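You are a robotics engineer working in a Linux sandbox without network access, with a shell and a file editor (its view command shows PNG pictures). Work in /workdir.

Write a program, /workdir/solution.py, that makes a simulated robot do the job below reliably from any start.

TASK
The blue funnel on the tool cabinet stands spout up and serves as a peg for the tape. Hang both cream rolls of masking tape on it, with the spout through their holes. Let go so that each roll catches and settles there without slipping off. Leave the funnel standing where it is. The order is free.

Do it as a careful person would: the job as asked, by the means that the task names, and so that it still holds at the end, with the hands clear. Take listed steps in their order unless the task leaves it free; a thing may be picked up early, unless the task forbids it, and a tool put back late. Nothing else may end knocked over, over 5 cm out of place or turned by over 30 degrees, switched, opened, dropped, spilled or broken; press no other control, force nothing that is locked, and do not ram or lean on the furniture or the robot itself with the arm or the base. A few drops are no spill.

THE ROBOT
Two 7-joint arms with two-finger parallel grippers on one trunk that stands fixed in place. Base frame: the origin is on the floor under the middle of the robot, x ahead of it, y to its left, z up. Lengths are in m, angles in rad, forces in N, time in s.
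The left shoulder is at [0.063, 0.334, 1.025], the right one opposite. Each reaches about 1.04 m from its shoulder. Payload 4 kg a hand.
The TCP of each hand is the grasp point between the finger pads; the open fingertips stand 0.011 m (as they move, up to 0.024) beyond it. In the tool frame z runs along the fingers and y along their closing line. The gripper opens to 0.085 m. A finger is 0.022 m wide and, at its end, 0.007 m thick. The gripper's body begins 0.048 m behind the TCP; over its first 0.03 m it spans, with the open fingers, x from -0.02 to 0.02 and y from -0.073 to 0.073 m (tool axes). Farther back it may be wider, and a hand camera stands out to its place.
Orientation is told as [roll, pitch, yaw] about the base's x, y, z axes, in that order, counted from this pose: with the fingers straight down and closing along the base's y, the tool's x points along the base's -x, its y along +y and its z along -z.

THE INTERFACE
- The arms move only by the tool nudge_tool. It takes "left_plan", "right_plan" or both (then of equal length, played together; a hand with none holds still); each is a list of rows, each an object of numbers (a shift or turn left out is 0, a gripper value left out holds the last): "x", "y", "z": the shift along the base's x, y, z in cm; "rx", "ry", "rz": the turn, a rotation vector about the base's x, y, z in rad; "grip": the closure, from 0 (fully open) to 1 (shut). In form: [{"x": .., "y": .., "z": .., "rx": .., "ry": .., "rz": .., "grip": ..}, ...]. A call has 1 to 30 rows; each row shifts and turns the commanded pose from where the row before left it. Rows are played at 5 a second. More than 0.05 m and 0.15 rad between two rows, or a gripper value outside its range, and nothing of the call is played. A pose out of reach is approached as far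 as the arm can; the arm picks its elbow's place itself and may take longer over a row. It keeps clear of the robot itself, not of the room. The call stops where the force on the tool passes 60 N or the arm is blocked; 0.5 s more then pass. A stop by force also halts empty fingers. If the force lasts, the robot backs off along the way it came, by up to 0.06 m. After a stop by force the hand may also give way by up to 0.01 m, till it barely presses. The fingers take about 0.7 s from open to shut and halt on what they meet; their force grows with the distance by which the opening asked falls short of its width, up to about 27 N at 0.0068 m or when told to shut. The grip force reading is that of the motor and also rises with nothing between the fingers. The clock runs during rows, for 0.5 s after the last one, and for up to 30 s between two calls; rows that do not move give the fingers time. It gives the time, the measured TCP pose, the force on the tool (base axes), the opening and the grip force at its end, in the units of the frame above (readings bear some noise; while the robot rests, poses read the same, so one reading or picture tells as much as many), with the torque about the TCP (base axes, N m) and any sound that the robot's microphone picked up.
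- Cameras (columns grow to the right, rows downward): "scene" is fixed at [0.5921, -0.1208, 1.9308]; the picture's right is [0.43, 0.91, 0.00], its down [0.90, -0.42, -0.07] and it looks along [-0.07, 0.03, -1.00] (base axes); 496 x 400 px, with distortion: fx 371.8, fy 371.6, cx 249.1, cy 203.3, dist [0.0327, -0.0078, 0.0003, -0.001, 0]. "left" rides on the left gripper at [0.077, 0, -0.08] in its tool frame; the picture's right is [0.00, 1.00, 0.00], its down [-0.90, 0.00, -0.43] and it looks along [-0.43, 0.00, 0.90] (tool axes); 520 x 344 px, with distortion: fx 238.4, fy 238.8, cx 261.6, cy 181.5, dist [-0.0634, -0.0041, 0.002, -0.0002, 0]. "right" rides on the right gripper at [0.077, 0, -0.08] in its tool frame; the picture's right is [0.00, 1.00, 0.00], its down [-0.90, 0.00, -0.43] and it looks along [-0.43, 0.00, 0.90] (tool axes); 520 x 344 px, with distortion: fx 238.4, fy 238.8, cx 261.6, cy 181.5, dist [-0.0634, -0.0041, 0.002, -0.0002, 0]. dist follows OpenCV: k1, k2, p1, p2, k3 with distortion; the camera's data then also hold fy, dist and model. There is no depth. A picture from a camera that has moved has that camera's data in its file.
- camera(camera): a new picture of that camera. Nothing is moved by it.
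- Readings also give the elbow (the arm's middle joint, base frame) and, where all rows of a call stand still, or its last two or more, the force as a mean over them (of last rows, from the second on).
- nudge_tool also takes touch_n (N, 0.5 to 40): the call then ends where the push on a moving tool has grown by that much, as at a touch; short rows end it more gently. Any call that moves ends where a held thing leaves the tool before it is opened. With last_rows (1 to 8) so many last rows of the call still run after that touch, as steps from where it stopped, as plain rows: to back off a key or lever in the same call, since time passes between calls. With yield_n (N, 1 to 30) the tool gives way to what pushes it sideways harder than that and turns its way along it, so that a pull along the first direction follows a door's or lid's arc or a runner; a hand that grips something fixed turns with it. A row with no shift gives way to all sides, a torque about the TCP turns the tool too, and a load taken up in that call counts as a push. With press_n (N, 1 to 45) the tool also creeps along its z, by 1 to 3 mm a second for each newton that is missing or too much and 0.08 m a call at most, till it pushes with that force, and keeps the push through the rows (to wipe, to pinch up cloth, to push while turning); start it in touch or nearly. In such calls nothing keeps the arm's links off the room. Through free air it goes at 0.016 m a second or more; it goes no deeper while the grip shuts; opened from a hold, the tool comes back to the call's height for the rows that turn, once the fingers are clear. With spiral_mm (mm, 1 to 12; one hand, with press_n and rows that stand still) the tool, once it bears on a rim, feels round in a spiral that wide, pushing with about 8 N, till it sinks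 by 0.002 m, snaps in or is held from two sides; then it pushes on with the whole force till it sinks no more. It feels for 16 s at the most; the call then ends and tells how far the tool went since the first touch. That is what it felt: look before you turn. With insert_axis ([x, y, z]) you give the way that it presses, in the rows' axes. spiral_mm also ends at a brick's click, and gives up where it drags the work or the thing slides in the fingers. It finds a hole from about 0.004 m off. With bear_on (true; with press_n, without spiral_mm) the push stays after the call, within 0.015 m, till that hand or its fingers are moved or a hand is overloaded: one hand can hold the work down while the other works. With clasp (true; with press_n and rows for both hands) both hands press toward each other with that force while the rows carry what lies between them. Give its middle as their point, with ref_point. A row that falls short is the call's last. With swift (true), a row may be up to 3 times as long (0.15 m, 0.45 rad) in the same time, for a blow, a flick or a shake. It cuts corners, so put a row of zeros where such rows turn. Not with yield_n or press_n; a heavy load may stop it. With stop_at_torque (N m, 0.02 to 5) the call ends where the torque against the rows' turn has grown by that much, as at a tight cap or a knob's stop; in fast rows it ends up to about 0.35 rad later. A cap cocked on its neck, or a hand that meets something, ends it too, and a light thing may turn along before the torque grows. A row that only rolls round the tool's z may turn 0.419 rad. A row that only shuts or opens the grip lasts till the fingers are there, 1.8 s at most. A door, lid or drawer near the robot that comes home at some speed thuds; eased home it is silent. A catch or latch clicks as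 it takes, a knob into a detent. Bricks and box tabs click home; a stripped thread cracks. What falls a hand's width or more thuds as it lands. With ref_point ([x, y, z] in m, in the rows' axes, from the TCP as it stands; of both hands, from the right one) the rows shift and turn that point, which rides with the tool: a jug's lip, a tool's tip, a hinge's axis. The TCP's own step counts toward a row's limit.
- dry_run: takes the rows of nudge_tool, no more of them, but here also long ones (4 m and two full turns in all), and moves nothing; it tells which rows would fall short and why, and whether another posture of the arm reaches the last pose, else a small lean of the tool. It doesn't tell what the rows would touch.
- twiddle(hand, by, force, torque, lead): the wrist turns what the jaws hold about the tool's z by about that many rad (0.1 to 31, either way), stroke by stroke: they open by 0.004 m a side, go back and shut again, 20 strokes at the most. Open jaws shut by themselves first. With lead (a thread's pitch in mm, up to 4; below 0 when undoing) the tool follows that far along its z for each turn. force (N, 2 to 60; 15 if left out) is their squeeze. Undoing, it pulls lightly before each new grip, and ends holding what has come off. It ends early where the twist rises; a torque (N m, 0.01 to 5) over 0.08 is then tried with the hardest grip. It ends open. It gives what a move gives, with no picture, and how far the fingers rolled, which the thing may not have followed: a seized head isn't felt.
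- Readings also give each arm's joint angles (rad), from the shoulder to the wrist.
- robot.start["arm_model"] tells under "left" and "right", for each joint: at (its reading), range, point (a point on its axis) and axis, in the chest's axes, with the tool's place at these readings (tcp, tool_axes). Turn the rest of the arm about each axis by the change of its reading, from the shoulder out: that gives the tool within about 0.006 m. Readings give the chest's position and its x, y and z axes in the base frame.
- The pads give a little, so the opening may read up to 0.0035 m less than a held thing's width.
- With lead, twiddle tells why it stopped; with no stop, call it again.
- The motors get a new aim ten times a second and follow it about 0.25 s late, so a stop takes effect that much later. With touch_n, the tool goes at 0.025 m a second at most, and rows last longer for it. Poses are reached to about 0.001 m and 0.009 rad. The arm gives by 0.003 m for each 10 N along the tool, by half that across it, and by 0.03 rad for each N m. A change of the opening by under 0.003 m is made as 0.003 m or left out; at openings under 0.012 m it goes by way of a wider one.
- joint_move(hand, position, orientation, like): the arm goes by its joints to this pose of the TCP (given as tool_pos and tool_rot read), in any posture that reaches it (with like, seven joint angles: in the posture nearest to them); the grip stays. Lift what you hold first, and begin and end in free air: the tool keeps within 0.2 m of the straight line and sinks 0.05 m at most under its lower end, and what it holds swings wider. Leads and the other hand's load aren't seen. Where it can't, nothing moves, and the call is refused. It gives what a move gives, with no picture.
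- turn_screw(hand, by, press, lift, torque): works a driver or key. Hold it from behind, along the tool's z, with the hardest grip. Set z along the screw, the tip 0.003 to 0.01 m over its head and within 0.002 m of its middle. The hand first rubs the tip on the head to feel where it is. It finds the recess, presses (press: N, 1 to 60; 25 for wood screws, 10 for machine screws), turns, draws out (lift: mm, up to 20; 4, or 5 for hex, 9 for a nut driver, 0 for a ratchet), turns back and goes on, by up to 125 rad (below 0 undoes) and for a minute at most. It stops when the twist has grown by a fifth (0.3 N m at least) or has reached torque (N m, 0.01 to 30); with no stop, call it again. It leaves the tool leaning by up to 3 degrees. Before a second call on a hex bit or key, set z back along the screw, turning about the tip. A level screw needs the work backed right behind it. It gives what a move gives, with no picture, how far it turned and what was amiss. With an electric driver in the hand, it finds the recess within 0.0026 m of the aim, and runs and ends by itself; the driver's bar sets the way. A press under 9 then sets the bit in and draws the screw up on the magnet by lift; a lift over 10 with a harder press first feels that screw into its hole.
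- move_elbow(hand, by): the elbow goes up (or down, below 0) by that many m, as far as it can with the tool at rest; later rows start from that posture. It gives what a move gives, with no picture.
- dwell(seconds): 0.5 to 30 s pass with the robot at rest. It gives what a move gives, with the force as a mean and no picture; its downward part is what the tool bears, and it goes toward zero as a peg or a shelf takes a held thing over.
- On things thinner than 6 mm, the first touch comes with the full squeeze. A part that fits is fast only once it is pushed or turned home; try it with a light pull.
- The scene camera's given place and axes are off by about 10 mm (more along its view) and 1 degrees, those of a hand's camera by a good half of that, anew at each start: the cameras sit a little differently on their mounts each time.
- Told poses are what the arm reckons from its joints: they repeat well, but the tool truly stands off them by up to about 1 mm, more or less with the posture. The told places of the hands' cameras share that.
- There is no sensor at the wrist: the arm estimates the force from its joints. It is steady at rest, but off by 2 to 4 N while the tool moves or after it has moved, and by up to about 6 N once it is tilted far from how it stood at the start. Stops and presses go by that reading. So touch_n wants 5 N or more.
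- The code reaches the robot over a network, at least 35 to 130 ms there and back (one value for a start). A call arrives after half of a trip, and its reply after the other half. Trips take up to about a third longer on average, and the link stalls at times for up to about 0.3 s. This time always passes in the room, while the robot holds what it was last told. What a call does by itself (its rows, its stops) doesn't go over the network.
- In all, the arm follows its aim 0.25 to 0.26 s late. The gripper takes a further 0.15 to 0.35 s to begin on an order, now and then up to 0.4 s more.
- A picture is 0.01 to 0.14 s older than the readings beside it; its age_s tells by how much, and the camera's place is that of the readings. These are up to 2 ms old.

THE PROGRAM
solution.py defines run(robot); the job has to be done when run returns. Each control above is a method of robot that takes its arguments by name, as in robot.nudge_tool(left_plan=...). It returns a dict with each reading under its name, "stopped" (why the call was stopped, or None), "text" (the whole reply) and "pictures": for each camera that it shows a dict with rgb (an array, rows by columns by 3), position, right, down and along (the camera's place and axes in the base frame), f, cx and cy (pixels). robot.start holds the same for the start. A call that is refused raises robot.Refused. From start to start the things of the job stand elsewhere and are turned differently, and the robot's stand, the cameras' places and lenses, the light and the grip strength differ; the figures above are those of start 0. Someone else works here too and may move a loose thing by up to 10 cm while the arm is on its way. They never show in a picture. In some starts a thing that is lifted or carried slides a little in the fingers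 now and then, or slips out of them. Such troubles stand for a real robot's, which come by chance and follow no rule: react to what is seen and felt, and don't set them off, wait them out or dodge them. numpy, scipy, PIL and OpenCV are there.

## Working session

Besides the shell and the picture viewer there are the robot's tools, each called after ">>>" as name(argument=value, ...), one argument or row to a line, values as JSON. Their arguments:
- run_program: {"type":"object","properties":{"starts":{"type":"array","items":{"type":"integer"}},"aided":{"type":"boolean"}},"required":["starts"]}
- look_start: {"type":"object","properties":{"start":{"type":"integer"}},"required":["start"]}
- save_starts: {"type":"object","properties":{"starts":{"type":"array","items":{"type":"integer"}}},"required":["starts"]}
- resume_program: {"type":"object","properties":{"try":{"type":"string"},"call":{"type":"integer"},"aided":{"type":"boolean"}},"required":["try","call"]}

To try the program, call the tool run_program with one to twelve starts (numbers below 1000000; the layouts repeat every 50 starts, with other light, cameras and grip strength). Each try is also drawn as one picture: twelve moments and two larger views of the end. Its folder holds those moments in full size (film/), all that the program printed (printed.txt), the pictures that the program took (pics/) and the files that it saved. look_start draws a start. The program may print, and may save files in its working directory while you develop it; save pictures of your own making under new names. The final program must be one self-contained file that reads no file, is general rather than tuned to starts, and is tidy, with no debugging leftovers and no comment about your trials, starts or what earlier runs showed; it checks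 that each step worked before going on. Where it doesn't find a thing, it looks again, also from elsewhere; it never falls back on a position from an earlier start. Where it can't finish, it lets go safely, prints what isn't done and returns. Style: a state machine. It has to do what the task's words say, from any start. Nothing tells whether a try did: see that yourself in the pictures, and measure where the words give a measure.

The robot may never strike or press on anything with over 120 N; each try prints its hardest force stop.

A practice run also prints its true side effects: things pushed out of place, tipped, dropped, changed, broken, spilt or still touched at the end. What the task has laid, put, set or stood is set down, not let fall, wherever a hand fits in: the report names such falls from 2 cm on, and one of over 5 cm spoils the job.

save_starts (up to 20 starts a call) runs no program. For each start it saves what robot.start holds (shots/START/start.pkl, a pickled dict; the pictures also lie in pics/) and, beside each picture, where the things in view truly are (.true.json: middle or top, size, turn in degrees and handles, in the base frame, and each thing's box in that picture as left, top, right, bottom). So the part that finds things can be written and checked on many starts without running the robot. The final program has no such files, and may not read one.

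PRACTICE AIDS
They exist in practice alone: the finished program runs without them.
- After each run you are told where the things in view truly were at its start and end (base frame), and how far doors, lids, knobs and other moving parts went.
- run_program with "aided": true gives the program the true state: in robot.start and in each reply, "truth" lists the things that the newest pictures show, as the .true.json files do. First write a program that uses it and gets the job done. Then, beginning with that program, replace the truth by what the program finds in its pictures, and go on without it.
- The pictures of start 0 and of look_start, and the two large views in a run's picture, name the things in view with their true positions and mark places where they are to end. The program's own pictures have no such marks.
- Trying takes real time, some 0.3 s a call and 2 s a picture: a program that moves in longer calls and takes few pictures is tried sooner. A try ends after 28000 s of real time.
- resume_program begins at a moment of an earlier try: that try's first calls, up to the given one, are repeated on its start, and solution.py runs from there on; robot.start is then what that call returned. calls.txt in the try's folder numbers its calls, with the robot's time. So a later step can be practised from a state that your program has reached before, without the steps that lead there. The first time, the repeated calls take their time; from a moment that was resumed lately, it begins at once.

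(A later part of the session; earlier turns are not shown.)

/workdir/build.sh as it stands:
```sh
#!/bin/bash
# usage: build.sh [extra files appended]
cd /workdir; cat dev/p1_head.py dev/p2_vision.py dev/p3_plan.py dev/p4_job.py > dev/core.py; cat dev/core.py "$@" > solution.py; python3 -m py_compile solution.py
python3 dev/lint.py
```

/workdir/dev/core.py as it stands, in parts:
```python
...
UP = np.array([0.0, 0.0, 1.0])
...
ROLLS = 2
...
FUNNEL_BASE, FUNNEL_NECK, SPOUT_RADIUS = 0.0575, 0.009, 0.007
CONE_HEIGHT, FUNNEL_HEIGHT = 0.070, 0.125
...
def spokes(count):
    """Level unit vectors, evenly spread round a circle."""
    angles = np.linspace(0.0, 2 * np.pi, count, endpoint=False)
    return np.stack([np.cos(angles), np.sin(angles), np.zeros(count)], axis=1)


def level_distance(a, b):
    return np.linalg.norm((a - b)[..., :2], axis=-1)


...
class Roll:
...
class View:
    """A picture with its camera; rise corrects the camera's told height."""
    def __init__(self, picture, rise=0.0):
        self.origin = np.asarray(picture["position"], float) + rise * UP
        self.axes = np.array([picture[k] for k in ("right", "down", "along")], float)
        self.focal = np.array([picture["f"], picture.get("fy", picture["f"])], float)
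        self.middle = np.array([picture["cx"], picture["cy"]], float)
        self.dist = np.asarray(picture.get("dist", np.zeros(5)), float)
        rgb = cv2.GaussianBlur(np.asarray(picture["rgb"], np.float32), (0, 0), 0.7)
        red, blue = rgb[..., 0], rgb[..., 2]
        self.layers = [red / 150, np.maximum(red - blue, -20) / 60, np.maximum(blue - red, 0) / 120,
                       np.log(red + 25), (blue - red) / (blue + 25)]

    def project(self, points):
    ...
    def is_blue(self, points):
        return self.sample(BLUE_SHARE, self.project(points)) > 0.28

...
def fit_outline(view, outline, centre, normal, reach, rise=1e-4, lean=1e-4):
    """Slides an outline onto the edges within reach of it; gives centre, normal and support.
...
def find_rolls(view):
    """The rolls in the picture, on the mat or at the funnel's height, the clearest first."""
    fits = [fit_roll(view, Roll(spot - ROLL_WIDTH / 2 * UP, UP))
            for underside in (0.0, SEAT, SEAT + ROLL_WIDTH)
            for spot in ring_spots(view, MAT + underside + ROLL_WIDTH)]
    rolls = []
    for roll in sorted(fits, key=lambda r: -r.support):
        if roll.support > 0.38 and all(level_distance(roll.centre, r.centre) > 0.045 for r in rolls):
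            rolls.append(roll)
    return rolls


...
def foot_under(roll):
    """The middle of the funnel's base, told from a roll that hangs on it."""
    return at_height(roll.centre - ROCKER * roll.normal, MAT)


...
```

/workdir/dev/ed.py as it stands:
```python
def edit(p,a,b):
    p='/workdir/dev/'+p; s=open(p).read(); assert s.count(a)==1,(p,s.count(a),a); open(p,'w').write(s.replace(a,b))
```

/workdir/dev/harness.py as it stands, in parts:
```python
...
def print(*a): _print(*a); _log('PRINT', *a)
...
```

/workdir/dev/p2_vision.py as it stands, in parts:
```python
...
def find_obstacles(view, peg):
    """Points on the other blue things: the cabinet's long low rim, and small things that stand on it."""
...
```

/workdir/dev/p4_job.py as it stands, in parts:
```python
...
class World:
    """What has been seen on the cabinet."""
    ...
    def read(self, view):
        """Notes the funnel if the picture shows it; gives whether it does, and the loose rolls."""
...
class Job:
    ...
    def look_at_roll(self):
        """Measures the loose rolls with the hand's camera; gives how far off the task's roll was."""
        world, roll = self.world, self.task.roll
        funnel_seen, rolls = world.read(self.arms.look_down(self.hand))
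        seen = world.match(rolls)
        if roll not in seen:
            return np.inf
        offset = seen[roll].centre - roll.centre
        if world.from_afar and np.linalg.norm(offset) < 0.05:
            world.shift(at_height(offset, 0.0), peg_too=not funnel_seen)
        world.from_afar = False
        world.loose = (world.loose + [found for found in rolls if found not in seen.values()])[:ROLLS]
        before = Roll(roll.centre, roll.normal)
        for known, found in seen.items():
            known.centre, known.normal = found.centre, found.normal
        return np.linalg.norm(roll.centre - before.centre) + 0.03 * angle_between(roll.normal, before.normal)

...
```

```bash
cd /workdir; cat runs/013_start52/log.txt | cut -c1-230 | tail -48
```

```text
   pic 9inspect left [('mask', [0.606, -0.304, 0.972], 0), ('funn', [0.782, 0.033, 1.022], 0), ('mask', [0.783, 0.022, 1.006], 3)]
   cpu=0.3 loose=[([0.603, -0.294, 0.972], 0.0, 1.0)] rise={'scene': 0.0, 'left': -0.005, 'right': 0.0} peg=[0.7785, 0.0269, 0.96] top=([0.7768, 0.0261, 1.0039], 0.05, 0.9) hung=1
[plan]
   cpu=0.1 Grip(hand='left', tilt=0.8, side=1) cost=0.6 roll=[0.603, -0.294, 0.972] headings=-0.86,-0.41 stop=None
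[approach]
   t=47.9 left rows=14 p=[0.5619, -0.3187, 1.1367] F=[-0.1, -0.7, -1.6] w=0.0619 gf=0.0 q=[0.91, 0.74, -0.04, 0.77, 0.1, 0.83, -0.1] elbow=[0.24, 0.11, 1.34]   
   pic 10approach left [('mask', [0.606, -0.304, 0.972], 0), ('funn', [0.782, 0.033, 1.022], 0), ('mask', [0.783, 0.022, 1.006], 3)]
   cpu=0.5 loose=[([0.601, -0.297, 0.972], 0.0, 1.0)] rise={'scene': 0.0, 'left': -0.0054, 'right': 0.0} peg=[0.7785, 0.0269, 0.96] top=([0.7768, 0.0261, 1.0039], 0.05, 0.9) hung=1
[align]
   t=50.6 left rows=7 p=[0.5604, -0.3207, 1.0292] F=[1.6, -2.4, 0.3] w=0.0619 gf=0.1 q=[0.93, 0.78, -0.01, 1.05, 0.13, 0.52, -0.16] elbow=[0.24, 0.1, 1.33]   
   pic 11align left [('mask', [0.606, -0.304, 0.972], 0), ('funn', [0.782, 0.033, 1.022], 0), ('mask', [0.783, 0.022, 1.006], 3)]
   cpu=0.5 loose=[([0.601, -0.298, 0.972], 0.0, 1.0)] rise={'scene': 0.0, 'left': -0.005, 'right': 0.0}
[grasp]
   t=53.7 left rows=9 p=[0.5601, -0.3218, 0.9942] F=[0.4, 0.3, -0.5] w=0.0619 gf=0.1 q=[0.94, 0.81, 0.0, 1.11, 0.13, 0.43, -0.18] elbow=[0.24, 0.09, 1.32]   
   pic 12grasp left [('mask', [0.606, -0.304, 0.972], 0), ('funn', [0.782, 0.033, 1.022], 0), ('mask', [0.783, 0.022, 1.006], 3)]
   t=55.4 left rows=1 p=[0.5605, -0.3219, 0.9949] F=[1.0, -0.6, 0.6] w=0.0176 gf=43.0 q=[0.93, 0.81, -0.01, 1.1, 0.13, 0.44, -0.17] elbow=[0.25, 0.09, 1.32]   
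   cpu=0.1 held=[-0.0105, -0.0459, 0.0213] [0.72, -0.0, -0.7]
[lift]
   pic 13lift left [('mask', [0.6, -0.299, 0.973], 0), ('funn', [0.782, 0.033, 1.022], 0), ('mask', [0.783, 0.022, 1.006], 3)]
   t=58.2 left rows=10 p=[0.5596, -0.3221, 1.1364] F=[0.6, -1.3, -2.7] w=0.0176 gf=42.8 q=[0.92, 0.75, -0.04, 0.75, 0.11, 0.84, -0.11] elbow=[0.24, 0.1, 1.33]   
   pic 14lift left [('mask', [0.599, -0.299, 1.114], 1), ('funn', [0.782, 0.033, 1.022], 0), ('mask', [0.783, 0.022, 1.006], 3)]
   cpu=0.1 held=[-0.0156, -0.0449, 0.0155] [0.72, -0.0, -0.7]
[sight]
   t=62.0 left rows=15 p=[0.5954, 0.0573, 1.1362] F=[1.6, -1.1, -0.3] w=0.0171 gf=42.6 q=[0.6, 0.18, 0.11, 1.67, 0.1, 0.5, -0.16] elbow=[0.13, 0.29, 1.44]   
   pic 15sight left [('mask', [0.62, 0.096, 1.114], 0), ('funn', [0.782, 0.033, 1.022], 0), ('mask', [0.783, 0.022, 1.006], 3)]
   cpu=0.5 peg=[0.78, 0.028, 0.96] top=([0.7774, 0.0267, 1.0022], 0.07, 0.88) hung=1 held=[-0.0154, -0.0446, 0.0159] [0.72, -0.0, -0.7]
[centre]
   t=65.1 left rows=9 p=[0.762, -0.0135, 1.1374] F=[2.3, -0.6, 0.4] w=0.0171 gf=42.9 q=[0.5, 0.62, 0.07, 0.99, 0.0, 0.73, -0.06] elbow=[0.28, 0.22, 1.37]   
   pic 16centre left [('mask', [0.787, 0.025, 1.115], 0), ('funn', [0.782, 0.033, 1.022], 0), ('mask', [0.783, 0.022, 1.006], 3)]
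   cpu=0.1 peg=[0.7788, 0.0286, 0.96] top=([0.7762, 0.0273, 1.0022], 0.07, 0.36) hung=1 held=[-0.0153, -0.0447, 0.0155] [0.72, -0.0, -0.7]
[thread]
   t=68.8 left rows=14 p=[0.7609, -0.0122, 1.0796] F=[0.7, -1.2, 0.2] w=0.0171 gf=42.3 q=[0.51, 0.64, 0.07, 1.15, 0.01, 0.56, -0.07] elbow=[0.28, 0.21, 1.36]   
   pic 17thread left [('mask', [0.786, 0.026, 1.058], 0), ('funn', [0.782, 0.033, 1.022], 0), ('mask', [0.783, 0.022, 1.006], 3)]
   t=71.7 left rows=9 p=[0.7664, -0.0142, 1.0547] F=[1.2, 1.3, 0.4] w=0.0171 gf=42.8 q=[0.5, 0.67, 0.06, 1.17, 0.01, 0.5, -0.06] elbow=[0.29, 0.21, 1.35]   
   cpu=0.4 peg=[0.7843, 0.0267, 0.96] top=([0.7817, 0.0254, 1.0022], 0.07, 0.12) hung=1 held=[-0.0153, -0.0447, 0.0153] [0.72, -0.0, -0.7]
[release]
   t=72.9 left rows=1 p=[0.7664, -0.0143, 1.0548] F=[1.1, 1.3, 1.2] w=0.0244 gf=0.1 q=[0.5, 0.67, 0.06, 1.17, 0.01, 0.5, -0.06] elbow=[0.29, 0.21, 1.35]   
   t=75.4 left rows=9 p=[0.7662, -0.0141, 1.0849] F=[1.2, -0.2, -0.3] w=0.0244 gf=0.1 q=[0.52, 0.65, 0.09, 1.11, -0.02, 0.59, -0.04] elbow=[0.28, 0.21, 1.36]   
   t=77.0 left rows=5 p=[0.766, -0.0143, 1.1346] F=[1.3, -0.3, 0.1] w=0.0244 gf=0.1 q=[0.51, 0.64, 0.09, 0.98, -0.02, 0.74, -0.04] elbow=[0.28, 0.21, 1.36]   
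   cpu=0.0
[inspect]
   t=78.7 left rows=5 p=[0.6666, 0.0267, 1.1372] F=[1.6, 2.0, -0.1] w=0.0851 gf=0.1 q=[0.56, 0.36, 0.1, 1.42, 0.02, 0.56, -0.08] elbow=[0.19, 0.26, 1.42]   
   pic 18inspect left [('mask', [0.794, 0.025, 1.03], 1), ('funn', [0.782, 0.033, 1.022], 0), ('mask', [0.785, 0.023, 1.005], 1)]
   cpu=0.4 loose=[] rise={'scene': 0.0, 'left': -0.005, 'right': 0.0} peg=[0.7876, 0.0305, 0.96] top=([0.7877, 0.0292, 1.028], 0.03, 0.71) hung=2
[finish]
PRINT Both rolls hang on the funnel.
   t=83.3 left rows=17 p=[0.2705, 0.46, 1.2194] F=[0.6, -0.6, 1.6] w=0.0851 gf=0.0 q=[0.25, -0.31, 0.56, 1.52, 0.12, 1.74, 0.32] elbow=[-0.06, 0.37, 1.43]   
   cpu=0.0
```

```bash
cd /workdir; python3 dev/ov.py 013_start71:10approach 013_start71:22thread 013_start52:17thread 013_start52:16centre; grep -h -A5 "^\[thread\]" runs/01[0-3]*/log.txt | grep -o "top=([^)]*)" | awk -F, '{print $NF}' | tr -d ' )' | sort -n | tr '\n' ' '
```

```text
0.12 0.14 0.21 0.21 0.22 0.22 0.23 0.23 0.24 0.26 0.26 0.27 0.28 0.28 0.28 0.28 0.31 0.32 0.32 0.33 0.33 0.72 0.76 0.76 0.83 0.83 0.84 0.85 0.86 0.86 0.86 0.87 0.87 0.89 0.9 0.9 0.9 0.9 0.91 0.91 
```

View /workdir/m.png

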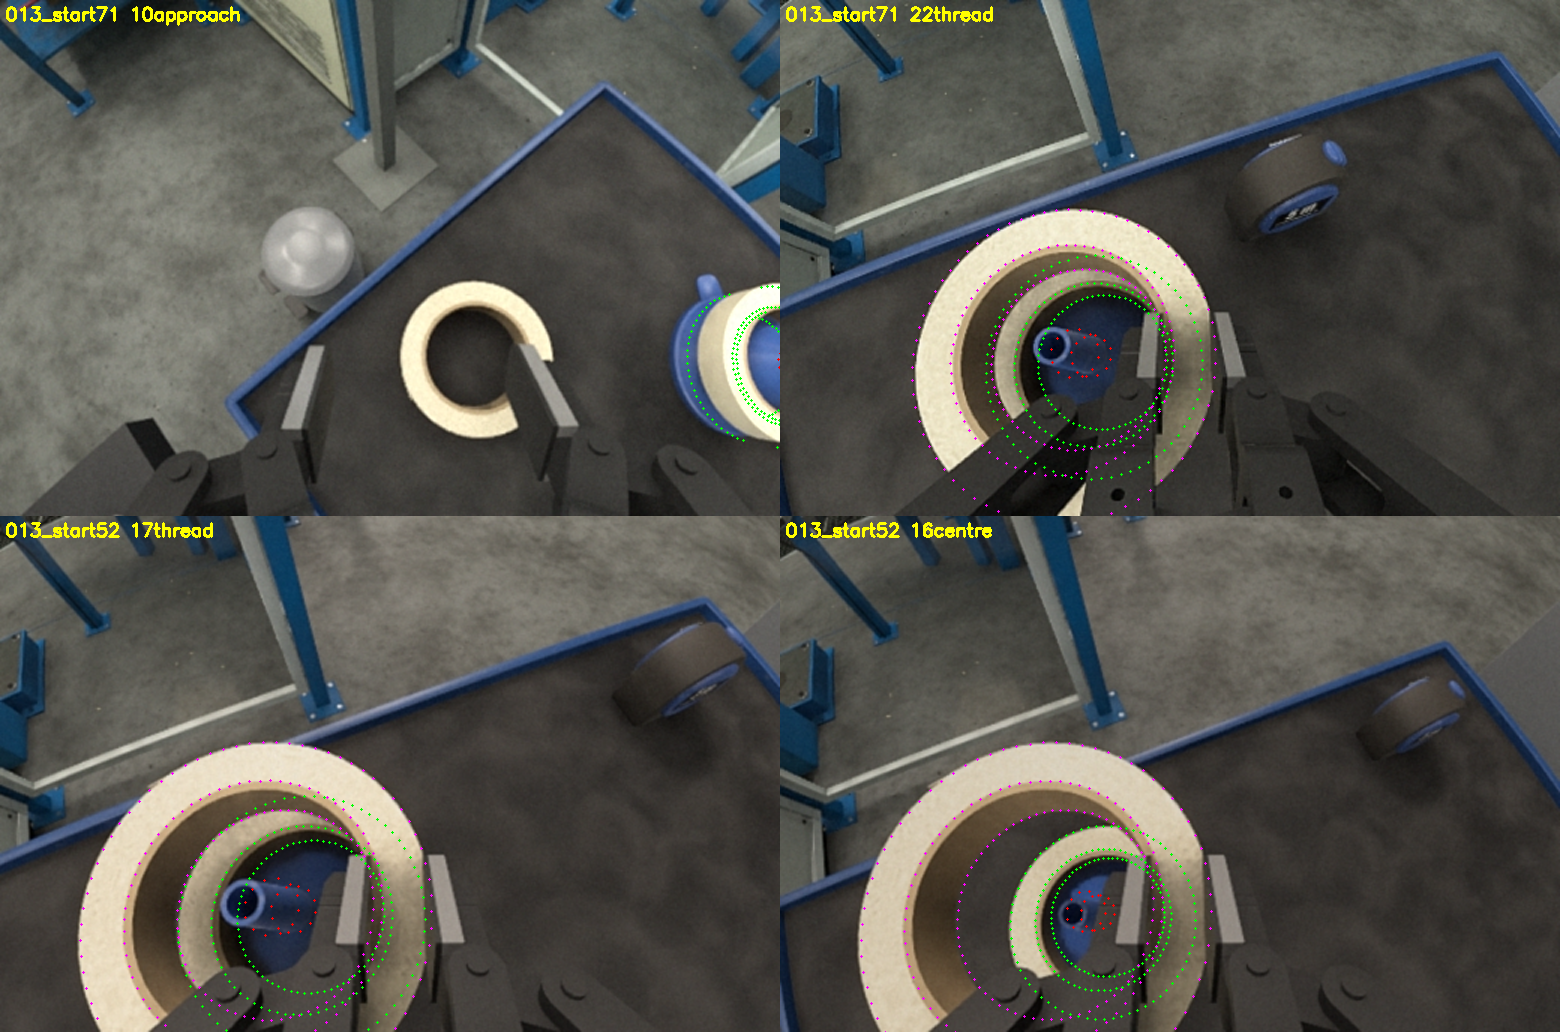

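```bash
cd /workdir; cat > dev/t9.py <<'EOF'
import sys,pickle,glob,numpy as np
sys.path.insert(0,'dev'); from core import *
rows=[]
for run in sorted(glob.glob('runs/01[0-3]*')):
    try: P=pickle.load(open(run+'/pics.pkl','rb'))
    except Exception: continue
    for name,p in P.items():
        if p['state'] not in('centre','thread'): continue
        v=View(p,p['rise'])
        if p['top'] is None:
            peg,_,s=fit_outline(v,funnel_outline,p['peg'],UP,0.008); k='funnel'
        else:
            top=Roll(*fit_outline(v,roll_outline,p['top'][0],p['top'][1],0.008)); peg,s=foot_under(top),top.support; k='roll'
        def blue(peg): return v.is_blue(np.vstack([peg + (FUNNEL_HEIGHT - down) * UP + SPOUT_RADIUS * spokes(12) for down in (0, 0.01, 0.02)])).mean()
        rows.append((k,p['state'],round(s,2),round(1000*float(level_distance(peg,p['peg'])),1),round(blue(peg),2),round(blue(p['peg']),2),run[5:],name))
for k in('funnel','roll'):
  for st in('centre','thread'):
    R=sorted([r for r in rows if r[0]==k and r[1]==st],key=lambda r:r[2]); print(k,st,len(R))
    print('  ',' '.join(f'{r[2]}/{r[3]}/{r[4]}/{r[5]}' for r in R))
EOF
python3 dev/t9.py
```

```text
funnel centre 40
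   0.24/0.9/0.78/0.86 0.24/2.2/1.0/1.0 0.25/3.1/0.92/0.81 0.25/3.2/0.81/0.89 0.27/1.9/0.92/0.89 0.27/3.8/0.94/0.86 0.29/1.7/1.0/1.0 0.29/2.2/0.94/0.94 0.3/3.7/0.86/0.78 0.3/2.5/0.86/0.83 0.3/3.2/1.0/1.0 0.3/0.4/1.0/1.0 0.31/2.2/0.94/0.94 0.31/1.5/1.0/1.0 0.31/3.4/1.0/1.0 0.31/1.4/0.97/0.97 0.32/1.7/1.0/1.0 0.32/2.0/1.0/1.0 0.32/1.2/0.89/0.86 0.33/4.5/0.92/0.94 0.33/2.8/1.0/0.97 0.33/1.6/1.0/1.0 0.33/1.8/1.0/1.0 0.33/2.1/0.94/0.92 0.33/1.8/0.92/0.94 0.33/2.4/1.0/1.0 0.33/3.4/1.0/1.0 0.33/2.5/1.0/0.94 0.35/3.0/1.0/1.0 0.35/2.9/1.0/0.94 0.35/1.9/1.0/1.0 0.35/1.8/1.0/1.0 0.35/3.3/1.0/1.0 0.36/2.0/1.0/1.0 0.36/2.3/1.0/1.0 0.36/3.5/1.0/1.0 0.36/2.8/1.0/1.0 0.37/3.3/1.0/1.0 0.37/2.7/1.0/1.0 0.38/3.5/1.0/1.0
funnel thread 40
   0.15/1.5/0.61/0.56 0.17/1.0/0.69/0.69 0.18/1.9/0.78/0.81 0.18/1.4/0.72/0.69 0.19/0.2/0.78/0.78 0.19/0.3/0.78/0.78 0.19/0.7/0.75/0.78 0.19/1.5/0.81/0.83 0.2/1.6/0.67/0.75 0.2/1.4/0.72/0.72 0.2/1.3/0.75/0.75 0.21/0.8/0.61/0.64 0.21/0.3/0.72/0.72 0.21/1.2/0.53/0.53 0.21/1.0/0.69/0.69 0.21/1.3/0.72/0.75 0.21/1.2/0.75/0.75 0.23/0.3/0.67/0.67 0.23/0.9/0.72/0.69 0.23/1.8/0.53/0.58 0.23/0.9/0.72/0.72 0.23/1.3/0.72/0.67 0.24/1.9/0.72/0.69 0.24/1.4/0.78/0.72 0.24/1.4/0.69/0.67 0.24/1.7/0.72/0.67 0.24/1.8/0.81/0.86 0.24/0.8/0.78/0.72 0.24/1.5/0.61/0.58 0.24/1.1/0.72/0.72 0.24/0.4/0.69/0.67 0.24/1.0/0.81/0.83 0.24/0.3/0.72/0.72 0.25/0.5/0.72/0.72 0.25/1.3/0.69/0.75 0.25/0.9/0.72/0.75 0.25/1.1/0.72/0.72 0.26/1.2/0.75/0.78 0.26/0.8/0.75/0.75 0.27/0.3/0.75/0.78
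roll centre 42
   0.22/2.9/0.53/0.53 0.23/3.2/0.58/0.53 0.23/3.1/0.64/0.58 0.26/19.5/0.58/1.0 0.28/1.4/0.61/0.61 0.31/0.2/0.78/0.78 0.31/1.7/0.64/0.75 0.35/1.8/0.92/0.89 0.36/1.3/0.89/0.86 0.37/1.9/0.72/0.67 0.37/1.2/0.89/0.92 0.37/2.4/0.92/1.0 0.39/0.5/0.81/0.81 0.39/2.3/1.0/0.94 0.4/4.0/0.89/0.92 0.4/1.0/0.67/0.67 0.4/0.9/0.81/0.83 0.4/1.2/0.86/0.83 0.4/0.7/1.0/1.0 0.42/0.9/0.78/0.78 0.42/0.8/0.78/0.81 0.42/0.5/0.97/1.0 0.42/0.9/1.0/0.97 0.42/0.6/0.67/0.67 0.42/1.5/0.64/0.69 0.43/0.8/0.72/0.69 0.43/3.2/0.75/0.78 0.44/1.9/0.94/0.94 0.44/0.8/0.92/0.92 0.44/1.7/1.0/1.0 0.44/1.2/0.56/0.61 0.44/0.2/0.94/0.97 0.45/2.1/0.81/0.81 0.45/2.0/0.92/1.0 0.45/0.1/0.83/0.83 0.46/0.4/0.72/0.72 0.46/2.0/0.97/1.0 0.47/1.3/0.97/1.0 0.47/1.7/1.0/1.0 0.47/1.3/1.0/1.0 0.48/1.2/1.0/1.0 0.5/2.3/0.92/1.0
roll thread 40
   0.12/5.8/0.5/0.61 0.14/5.0/0.92/0.75 0.19/1.3/0.25/0.33 0.2/0.9/0.69/0.69 0.21/1.5/0.69/0.72 0.21/1.4/0.58/0.64 0.21/0.9/0.83/0.83 0.21/1.0/0.75/0.67 0.22/0.6/0.83/0.81 0.22/1.1/0.61/0.58 0.22/0.3/0.67/0.67 0.23/0.7/0.83/0.89 0.23/0.2/0.81/0.81 0.24/16.4/0.58/1.0 0.24/0.3/0.81/0.81 0.26/1.5/0.75/0.78 0.26/2.2/0.81/0.75 0.26/1.5/0.81/0.92 0.26/0.7/0.56/0.58 0.26/1.3/0.69/0.81 0.27/2.2/0.83/0.78 0.27/1.7/0.75/0.72 0.27/1.8/0.86/0.75 0.27/0.5/0.69/0.75 0.27/1.1/0.83/0.81 0.28/1.5/0.92/0.86 0.28/1.5/0.83/0.75 0.28/0.8/0.86/0.86 0.28/0.8/0.67/0.64 0.28/0.6/0.78/0.78 0.29/1.3/0.69/0.75 0.3/2.3/0.83/0.97 0.31/1.7/0.83/0.72 0.31/0.8/0.61/0.56 0.32/1.1/0.67/0.69 0.32/1.3/0.64/0.67 0.33/0.7/0.81/0.75 0.33/2.0/0.78/0.81 0.34/1.4/0.81/0.75 0.36/2.1/0.81/0.78
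```

```bash
cd /workdir; cat >> dev/t9.py <<'EOF'
print([r for r in rows if r[3]>6 or r[5]<0.55])
EOF
python3 dev/t9.py | tail -1
```

```text
[('roll', 'centre', 0.22, 2.9, np.float64(0.53), np.float64(0.53), '010_start29', '19centre'), ('roll', 'centre', 0.23, 3.2, np.float64(0.58), np.float64(0.53), '010_start29', '21centre'), ('roll', 'centre', 0.26, 19.5, np.float64(0.58), np.float64(1.0), '011_start103', '25centre'), ('roll', 'thread', 0.24, 16.4, np.float64(0.58), np.float64(1.0), '011_start103', '26thread'), ('roll', 'thread', 0.19, 1.3, np.float64(0.25), np.float64(0.33), '011_start108', '18thread'), ('funnel', 'thread', 0.21, 1.2, np.float64(0.53), np.float64(0.53), '012_start110', '18thread')]
```

```bash
cd /workdir; python3 dev/ov.py 011_start103:25centre 011_start103:26thread 011_start108:18thread 010_start29:19centre; grep -A14 "pic 24" runs/011_start103/log.txt | cut -c1-250; grep -B8 -A6 "pic 18thread" runs/011_start108/log.txt | cut -c1-250
```

```text
   pic 24sight right [('mask', [0.741, 0.078, 1.008], 21), ('funn', [0.753, 0.065, 1.022], 0), ('mask', [0.552, -0.044, 1.201], 1)]
   cpu=0.9 peg=[0.7381, 0.0819, 0.96] top=([0.7381, 0.0819, 1.0105], 0.44, 0.72) hung=1 held=[-0.0084, 0.042, 0.0217] [0.65, 0.0, -0.76]
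[centre]
   t=91.5 right rows=10 p=[0.7103, 0.1135, 1.1377] F=[-0.9, 0.2, -0.6] w=0.0211 gf=23.4 q=[0.5, 0.73, -0.32, 0.76, 0.37, 0.98, -0.23] elbow=[0.31, -0.2, 1.34]   
   pic 25centre right [('mask', [0.741, 0.078, 1.008], 21), ('funn', [0.753, 0.065, 1.022], 0), ('mask', [0.738, 0.078, 1.122], 1)]
   cpu=0.1 peg=[0.7403, 0.0846, 0.96] top=([0.7403, 0.0846, 1.0105], 0.44, 0.72) hung=1 held=[-0.0085, 0.042, 0.0219] [0.65, 0.0, -0.76]
[thread]
   t=93.8 right rows=8 p=[0.7115, 0.1167, 1.1074] F=[0.0, 0.8, 1.0] w=0.0211 gf=23.8 q=[0.5, 0.74, -0.32, 0.84, 0.37, 0.9, -0.25] elbow=[0.31, -0.2, 1.34]   
   pic 26thread right [('mask', [0.741, 0.078, 1.008], 21), ('funn', [0.753, 0.065, 1.022], 0), ('mask', [0.739, 0.081, 1.092], 1)]
   t=96.3 right rows=9 p=[0.7123, 0.1171, 1.0837] F=[0.6, -0.4, 0.6] w=0.0211 gf=23.7 q=[0.49, 0.74, -0.31, 0.9, 0.38, 0.83, -0.26] elbow=[0.31, -0.2, 1.34]   
   cpu=0.1 peg=[0.74, 0.0845, 0.96] top=([0.74, 0.0845, 1.0105], 0.44, 0.72) hung=1 held=[-0.0084, 0.0422, 0.0216] [0.65, 0.0, -0.76]
[release]
   t=97.5 right rows=1 p=[0.7123, 0.1172, 1.0837] F=[0.9, -0.1, 1.5] w=0.0284 gf=0.1 q=[0.49, 0.74, -0.31, 0.9, 0.38, 0.83, -0.26] elbow=[0.31, -0.2, 1.34]   
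   t=99.9 right rows=9 p=[0.7123, 0.1174, 1.1135] F=[0.6, 1.0, -0.6] w=0.0284 gf=0.0 q=[0.5, 0.74, -0.32, 0.81, 0.36, 0.93, -0.23] elbow=[0.31, -0.2, 1.34]   
   t=101.2 right rows=4 p=[0.712, 0.117, 1.1341] F=[0.1, -1.0, 0.6] w=0.0284 gf=0.0 q=[0.51, 0.75, -0.32, 0.74, 0.35, 1.0, -0.21] elbow=[0.31, -0.2, 1.34]   
   pic 16sight left [('mask', [0.845, 0.303, 1.005], 0), ('funn', [0.839, 0.294, 1.022], 0), ('mask', [0.671, 0.349, 1.115], 0)]
   cpu=0.5 peg=[0.8432, 0.3014, 0.96] top=([0.8432, 0.3014, 1.0018], 0.03, 0.91) hung=0 held=[-0.0098, -0.0416, 0.0218] [0.64, 0.0, -0.77]
[centre]
   t=64.2 left rows=9 p=[0.8277, 0.2629, 1.1386] F=[0.2, 1.5, -0.4] w=0.0187 gf=40.0 q=[-0.2, 0.75, -0.65, 0.8, 0.43, 1.0, -0.01] elbow=[0.34, 0.39, 1.34]   
   pic 17centre left [('mask', [0.845, 0.303, 1.005], 0), ('funn', [0.839, 0.294, 1.022], 0), ('mask', [0.847, 0.305, 1.115], 0)]
   cpu=0.1 peg=[0.8416, 0.3022, 0.96] top=([0.8416, 0.3022, 1.0018], 0.03, 0.91) hung=0 held=[-0.0098, -0.0415, 0.0218] [0.64, 0.0, -0.77]
[thread]
   t=67.8 left rows=14 p=[0.8252, 0.2636, 1.081] F=[1.5, 1.3, -0.3] w=0.0187 gf=39.7 q=[-0.24, 0.75, -0.63, 0.99, 0.44, 0.82, -0.04] elbow=[0.33, 0.4, 1.34]   
   pic 18thread left [('mask', [0.845, 0.303, 1.005], 0), ('funn', [0.839, 0.294, 1.022], 0), ('mask', [0.845, 0.305, 1.058], 0)]
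   t=70.4 left rows=9 p=[0.8255, 0.2628, 1.0556] F=[0.3, -0.1, 1.3] w=0.0187 gf=39.7 q=[-0.24, 0.76, -0.61, 1.05, 0.44, 0.75, -0.06] elbow=[0.34, 0.4, 1.33]   
   cpu=0.1 peg=[0.8416, 0.3014, 0.96] top=([0.8416, 0.3014, 1.0018], 0.03, 0.91) hung=0 held=[-0.0097, -0.0415, 0.022] [0.64, 0.0, -0.77]
[release]
   t=71.6 left rows=1 p=[0.8255, 0.2627, 1.0559] F=[0.5, 0.0, 2.1] w=0.0257 gf=0.0 q=[-0.24, 0.76, -0.61, 1.05, 0.44, 0.75, -0.06] elbow=[0.34, 0.4, 1.33]   
   t=74.0 left rows=9 p=[0.8252, 0.2629, 1.0865] F=[0.2, 0.8, -0.7] w=0.0257 gf=0.1 q=[-0.23, 0.74, -0.62, 0.98, 0.43, 0.83, -0.04] elbow=[0.33, 0.4, 1.34]   
   t=75.6 left rows=5 p=[0.8249, 0.2628, 1.1343] F=[1.6, 1.6, -0.4] w=0.0257 gf=0.1 q=[-0.2, 0.74, -0.63, 0.83, 0.4, 0.98, -0.0] elbow=[0.33, 0.39, 1.34]   
```

View /workdir/m.png

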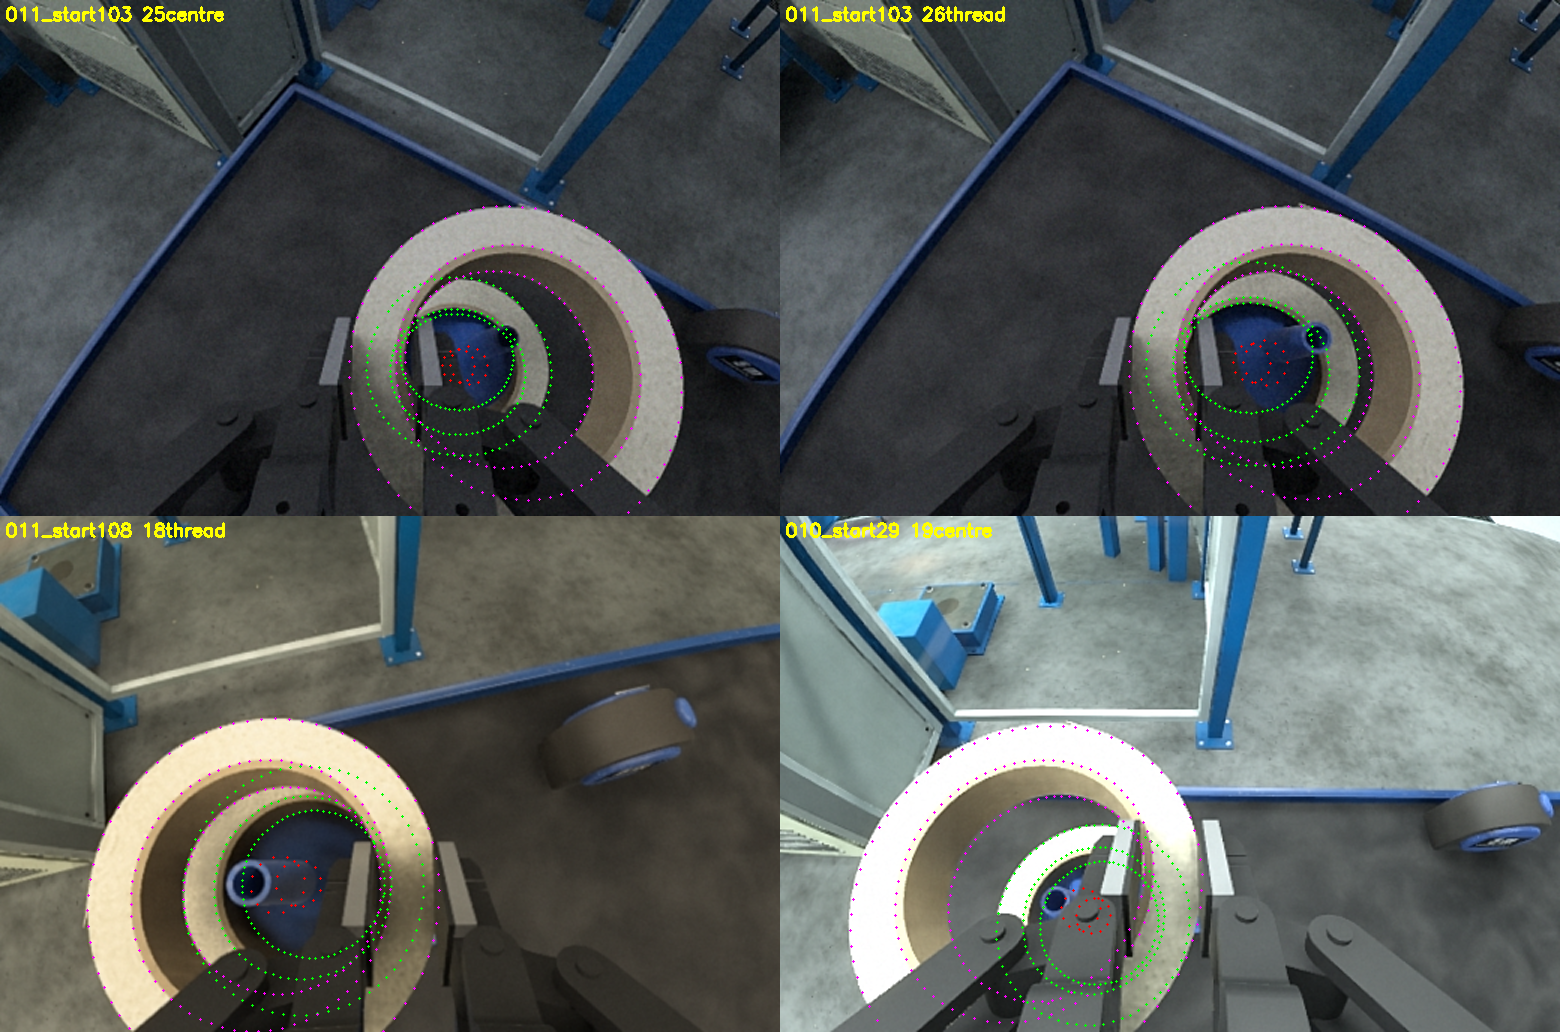

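```bash
cd /workdir; cat dev/t7.py; echo ------; cat dev/t8.py; cat > dev/t10.py <<'EOF'
import sys,pickle,glob,numpy as np
sys.path.insert(0,'dev'); from core import *
out=[]
for run in sorted(glob.glob('runs/0*')):
    try: P=pickle.load(open(run+'/pics.pkl','rb'))
    except Exception: continue
    by={}
    for name,p in P.items():
        if 'camera' not in p: continue
        rgb=cv2.GaussianBlur(np.asarray(p['rgb'],np.float32),(0,0),0.7)
        by.setdefault(p['camera'],[]).append(float(np.median((rgb[...,2]+1)/(rgb[...,0]+1))))
    for c,v in by.items(): out.append((round(np.median(v),2),round(min(v),2),round(max(v),2),c,run[5:]))
out.sort()
for o in out[:8]+out[len(out)//2-2:len(out)//2+2]+out[-8:]: print(o)
print(len(out), 'max spread', max(o[2]-o[1] for o in out))
EOF
python3 dev/t10.py
```

```text
import sys,pickle,glob,numpy as np
sys.path.insert(0,'dev'); from core import *
def test(v,peg,top):
    if top is None: f,_,s=fit_outline(v,funnel_outline,peg,UP,0.008)
    else: f,_,s=fit_outline(v,roll_outline,at_height(peg,top[0][2]),top[1],0.008)
    tip=np.vstack([at_height(f, MAT + FUNNEL_HEIGHT - down) + SPOUT_RADIUS * spokes(12) for down in (0.0, 0.01, 0.02)])
    return s,v.is_blue(tip).mean(),np.linalg.norm((f-peg)[:2])
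rows=[];F=[];rng=np.random.default_rng(0)
for run in sorted(sum([glob.glob('runs/'+a+'*') for a in sys.argv[1:]],[])):
    P=pickle.load(open(run+'/pics.pkl','rb'))
    for name,p in list(P.items())[:26]:
        if p['state'] not in('thread','centre'): continue
        v=View(p,p['rise']); r=p['reading']; h=p['camera']
        A=Rotation.from_euler('xyz',r[h+'_tool_rot']).as_matrix()@np.diag([-1.,1,-1]); place=np.array(r[h+'_tool_pos'])
        c=place+A@p['held'][0]; peg=p['peg']
        rows.append((run[5:],name,p['top'] is not None,c[2]>1.1,*test(v,peg,p['top'])))
        for _ in range(4): F.append((p['top'] is not None,c[2]>1.1,*test(v,peg+rng.uniform(0.03,0.1)*forward(rng.uniform(0,6.3)),p['top'])))
for top in (0,1):
    for hi in (1,0):
        a=np.array([r[4:] for r in rows if r[2]==top and r[3]==hi]); f=np.array([r[2:] for r in F if r[0]==top and r[1]==hi])
        print('top',top,'high',hi,len(a),'support',np.percentile(a[:,0],[0,50]).round(2),'blue',np.percentile(a[:,1],[0,10,50]).round(2),'| false support',np.percentile(f[:,0],[50,90,100]).round(2),'blue',np.percentile(f[:,1],[50,90,100]).round(2),'accepted',np.mean((f[:,0]>0.1)&(f[:,1]>0.2)).round(2))
for r in sorted(rows,key=lambda r:r[5])[:5]: print(r[:4],np.round(r[4:],3))
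------
# approach/align pictures with large injected camera errors
import sys,pickle,glob,numpy as np
sys.path.insert(0,'dev'); from core import *
rng=np.random.default_rng(1); bad=0; Z=[]; n=0
for run in sorted(sum([glob.glob('runs/'+a+'*') for a in sys.argv[1:]],[])):
    P=pickle.load(open(run+'/pics.pkl','rb'))
    for name,p in [x for x in P.items() if x[1]['state'] in('approach','align')][:5]:
        ref=View(p); ref.origin=ref.origin-height_error(ref)*UP
        r=p['reading']; place=np.array(r[p['camera']+'_tool_pos'])
        ts=[t for t in p['truth'] if t['name']=='masking tape' and t['centre'][2]<1.0]
        t=min(ts,key=lambda t:level_distance(np.array(t['centre']),place))
        for e in (-0.035,0.035):
            v=View(p); v.origin=ref.origin+e*v.axes[2]; v.origin=v.origin-height_error(v)*UP
            w=World(); ok,loose=w.read(v); n+=1
            d=min([level_distance(np.array(t['centre']),l.centre) for l in loose],default=9)
            dz=v.origin[2]-ref.origin[2]; Z.append(dz)
            if d>0.025 or abs(dz)>0.004: print(run,name,e,'d',round(d,3),'dz',round(dz,4),t['tilt'])
print(n,np.std(Z))
(np.float64(0.82), 0.81, 0.82, 'left', '008_start9')
(np.float64(0.82), 0.81, 0.84, 'left', '011_start108')
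(np.float64(0.88), 0.86, 0.9, 'left', '013_start52')
(np.float64(0.88), 0.87, 0.89, 'right', '009_start16')
(np.float64(0.88), 0.88, 0.89, 'left', '010_start68')
(np.float64(0.89), 0.88, 0.9, 'left', '008_start8')
(np.float64(0.89), 0.89, 0.89, 'scene', '008_start4')
(np.float64(0.89), 0.89, 0.89, 'scene', '009_start13')
(np.float64(1.0), 0.99, 1.0, 'left', '013_start27')
(np.float64(1.0), 0.99, 1.01, 'left', '008_start1')
(np.float64(1.0), 1.0, 1.0, 'scene', '011_start100')
(np.float64(1.0), 1.0, 1.0, 'scene', '011_start108')
(np.float64(1.15), 1.15, 1.15, 'scene', '010_start67')
(np.float64(1.16), 1.15, 1.16, 'right', '012_start165')
(np.float64(1.16), 1.15, 1.17, 'left', '010_start67')
(np.float64(1.16), 1.15, 1.17, 'right', '010_start67')
(np.float64(1.16), 1.16, 1.16, 'scene', '009_start12')
(np.float64(1.17), 1.16, 1.18, 'left', '012_start165')
(np.float64(1.17), 1.17, 1.17, 'scene', '009_start17')
(np.float64(1.2), 1.2, 1.2, 'scene', '009_start19')
150 max spread 0.040000000000000036
```

```bash
cd /workdir; cp dev/core.py dev/core_old.py; cat dev/ed.py; python3 - <<'EOF'
import sys; sys.path.insert(0,'dev')
from ed import edit
edit('dev/p2_vision.py','''        self.layers = [red / 150, np.maximum(red - blue, -20) / 60, np.maximum(blue - red, 0) / 120,
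                       np.log(red + 25), (blue - red) / (blue + 25)]
''','''        cast = np.median((blue + 1) / (red + 1))    # the room is mostly grey
        tint = blue / cast - red
        self.layers = [red / 150, np.maximum(red - blue, -20) / 60, np.maximum(tint, 0) / 120,
                       np.log(red + 25), tint / (blue / cast + 25)]
''')
edit('dev/p2_vision.py','''    """The rolls in the picture, on the mat or at the funnel's height, the clearest first."""''','''    """The rolls whose holes are in the picture, on the mat or at the funnel's height, the clearest first."""''')
EOF
./build.sh; ls shots | head -50 | tr '\n' ' '; ls shots/0 shots/0/* ; nproc
```

```text
def edit(p,a,b):
    p='/workdir/dev/'+p; s=open(p).read(); assert s.count(a)==1,(p,s.count(a),a); open(p,'w').write(s.replace(a,b))
unused globals: []
0 1 10 11 12 13 14 15 16 17 18 19 2 20 21 22 23 24 25 26 27 28 29 3 4 5 6 7 8 9 shots/0/start.pkl

shots/0:
pics
start.pkl

shots/0/pics:
000_left.json
000_left.png
000_left.true.json
000_right.json
000_right.png
000_right.true.json
000_scene.json
000_scene.png
000_scene.true.json
2Traceback (most recent call last):
  File "<stdin>", line 3, in <module>
  File "/workdir/dev/ed.py", line 2, in edit
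    p='/workdir/dev/'+p; s=open(p).read(); assert s.count(a)==1,(p,s.count(a),a); open(p,'w').write(s.replace(a,b))
                           ~~~~^^^
FileNotFoundError: [Errno 2] No such file or directory: '/workdir/dev/dev/p2_vision.py'
```

```bash
cd /workdir; python3 - <<'EOF'
import sys; sys.path.insert(0,'dev')
from ed import edit
edit('p2_vision.py','''        self.layers = [red / 150, np.maximum(red - blue, -20) / 60, np.maximum(blue - red, 0) / 120,
                       np.log(red + 25), (blue - red) / (blue + 25)]
''','''        balanced = blue / np.median((blue + 1) / (red + 1))     # without the cast: the room is mostly grey
        self.layers = [red / 150, np.maximum(red - blue, -20) / 60, np.maximum(balanced - red, 0) / 120,
                       np.log(red + 25), (balanced - red) / (balanced + 25)]
''')
edit('p4_job.py','''        world.loose = (world.loose + [found for found in rolls if found not in seen.values()])[:ROLLS]
''','''        missing = max(ROLLS - len(world.loose) - (world.top is not None), 0)
        world.loose += [found for found in rolls if found not in seen.values()][:missing]
''')
EOF
./build.sh
cat > dev/t11.py <<'EOF'
# old vs new vision on all saved pictures
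import sys,pickle,glob,numpy as np
sys.path.insert(0,'dev'); import core, core_old
from multiprocessing import Pool
def one(run):
    out=[]
    try: P=pickle.load(open(run+'/pics.pkl','rb'))
    except Exception: return out
    for name,p in P.items():
        if 'camera' not in p or p['state'] not in('survey','sight','inspect','search'): continue
        res=[]
        for m in (core_old,core):
            v=m.View(p,p['rise']); w=m.World(); ok,loose=w.read(v)
            ob=m.find_obstacles(v,w.peg) if ok and p['camera']=='scene' else ([],[])
            s=None
            if ok and w.top is None: s=m.fit_outline(v,m.funnel_outline,w.peg,m.UP,0.008)[2]
            res.append((ok,w.peg,w.top is not None,len(loose),len(ob[0]),len(ob[1])//18,s))
        out.append((run[5:],name,res))
    return out
if __name__=='__main__':
    runs=sorted(sum([glob.glob('runs/'+a+'*') for a in sys.argv[1:]],[]))
    with Pool(2) as pool: R=sum(pool.map(one,runs),[])
    for run,name,(a,b) in R:
        if a[0]!=b[0] or a[2]!=b[2] or a[3]!=b[3] or (a[0] and np.linalg.norm(a[1]-b[1])>0.0015) or a[5]!=b[5] or abs(a[4]-b[4])>0.3*max(a[4],1): print(run,name,a,b)
    S=np.array([(a[6],b[6]) for _,_,(a,b) in R if a[6] and b[6]]); print(len(R),np.percentile(S,[0,5,50],axis=0))
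EOF
python3 dev/t11.py 008 009 010 011 012 013
```

```text
unused globals: []
008_start4 0survey (True, array([0.68806049, 0.23448099, 0.95999948]), False, 2, 464, 1, 0.7976190476190477) (True, array([0.6880603 , 0.23448283, 0.95999966]), False, 2, 572, 3, 0.7976190476190477)
008_start8 0survey (True, array([0.81087764, 0.3003693 , 0.95999967]), False, 2, 619, 2, 0.7857142857142857) (True, array([0.81087069, 0.30036772, 0.95999963]), False, 2, 580, 3, 0.7857142857142857)
009_start12 0survey (True, array([0.7178384 , 0.18175337, 0.95999885]), False, 2, 489, 2, 0.7976190476190477) (True, array([0.71769377, 0.18176616, 0.95999858]), False, 2, 407, 1, 0.7976190476190477)
009_start17 0survey (True, array([ 0.81149097, -0.02648223,  0.96000066]), False, 2, 857, 4, 0.7976190476190477) (True, array([ 0.8114    , -0.02653114,  0.96000054]), False, 2, 686, 1, 0.7976190476190477)
009_start18 0survey (True, array([ 0.73933116, -0.07408048,  0.95999988]), False, 2, 411, 1, 0.8095238095238095) (True, array([ 0.73933602, -0.0740864 ,  0.9599999 ]), False, 2, 430, 2, 0.8095238095238095)
009_start21 0survey (True, array([0.74695896, 0.08192933, 0.96000208]), False, 2, 592, 2, 0.8095238095238095) (True, array([0.74691198, 0.08193444, 0.96000198]), False, 2, 508, 3, 0.8214285714285714)
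009_start4 0survey (True, array([0.68806049, 0.23448099, 0.95999948]), False, 2, 464, 1, 0.7976190476190477) (True, array([0.6880603 , 0.23448283, 0.95999966]), False, 2, 572, 3, 0.7976190476190477)
010_start54 0survey (True, array([0.73718701, 0.23848005, 0.96000198]), False, 2, 428, 1, 0.7976190476190477) (True, array([0.73719593, 0.23848831, 0.96000201]), False, 2, 447, 2, 0.7976190476190477)
010_start68 0survey (True, array([ 0.74078691, -0.09232415,  0.95999958]), False, 2, 360, 1, 0.7976190476190477) (True, array([ 0.74079686, -0.09234429,  0.95999965]), False, 2, 435, 2, 0.7976190476190477)
011_start101 7survey (True, array([0.8560575 , 0.1905781 , 0.96000003]), False, 2, 397, 2, 0.8214285714285714) (True, array([0.85598965, 0.19062531, 0.96000015]), False, 2, 465, 3, 0.8214285714285714)
011_start110 0survey (True, array([0.77917393, 0.26033045, 0.96000018]), False, 2, 226, 4, 0.8333333333333334) (True, array([0.77922219, 0.26041667, 0.96000023]), False, 2, 319, 5, 0.8452380952380952)
011_start110 6survey (True, array([0.7791621 , 0.2603265 , 0.96000017]), False, 2, 231, 5, 0.8333333333333334) (True, array([0.77918662, 0.26042689, 0.96000025]), False, 2, 323, 5, 0.8333333333333334)
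011_start112 0survey (True, array([0.73138571, 0.18440823, 0.9600007 ]), False, 2, 330, 2, 0.8095238095238095) (True, array([0.73138619, 0.18440882, 0.9600007 ]), False, 2, 334, 3, 0.8095238095238095)
012_start103 28inspect (True, array([0.76391181, 0.07915271, 0.96      ]), True, 0, 0, 0, None) (False, None, False, 1, 0, 0, None)
012_start110 0survey (True, array([0.77917393, 0.26033045, 0.96000018]), False, 2, 226, 4, 0.8333333333333334) (True, array([0.77922219, 0.26041667, 0.96000023]), False, 2, 319, 5, 0.8452380952380952)
012_start110 9survey (True, array([0.77913744, 0.26029998, 0.96000018]), False, 2, 230, 5, 0.8214285714285714) (True, array([0.77919379, 0.26039691, 0.96000028]), False, 2, 323, 5, 0.8214285714285714)
012_start150 0survey (True, array([ 0.77011328, -0.15186054,  0.96000007]), False, 2, 519, 4, 0.7976190476190477) (True, array([ 0.77010724, -0.15186341,  0.96000003]), False, 2, 474, 5, 0.7976190476190477)
012_start155 0survey (True, array([0.52021435, 0.16225758, 0.96000034]), False, 2, 371, 1, 0.8214285714285714) (True, array([0.5202348 , 0.16224886, 0.96000038]), False, 2, 439, 2, 0.8214285714285714)
013_start24 0survey (True, array([ 0.7278598 , -0.0398077 ,  0.96000004]), False, 2, 523, 2, 0.7976190476190477) (True, array([ 0.7278357 , -0.03981464,  0.95999999]), False, 2, 458, 3, 0.7976190476190477)
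013_start28 0survey (True, array([0.73173473, 0.2090102 , 0.96000033]), False, 2, 285, 5, 0.8095238095238095) (True, array([0.73175325, 0.20901342, 0.96000038]), False, 2, 373, 1, 0.8095238095238095)
013_start52 0survey (True, array([0.78246967, 0.02117139, 0.9599999 ]), False, 2, 431, 1, 0.7976190476190477) (True, array([0.78248624, 0.0211536 , 0.95999994]), False, 2, 494, 2, 0.7976190476190477)
013_start70 0survey (True, array([0.78487969, 0.1558855 , 0.96000007]), False, 2, 359, 1, 0.8214285714285714) (True, array([0.78494364, 0.1558522 , 0.96000027]), False, 2, 437, 2, 0.8214285714285714)
013_start71 0survey (True, array([0.7203769 , 0.06710076, 0.95999995]), False, 2, 417, 2, 0.8333333333333334) (True, array([0.72038539, 0.06710218, 0.96000006]), False, 2, 463, 3, 0.8333333333333334)
013_start71 11survey (True, array([0.71846  , 0.0664198, 0.96     ]), True, 1, 425, 2, None) (True, array([0.71846  , 0.0664198, 0.96     ]), True, 1, 467, 3, None)
302 [[0.55952381 0.55952381]
 [0.74506816 0.74798851]
 [0.80952381 0.80952381]]
```

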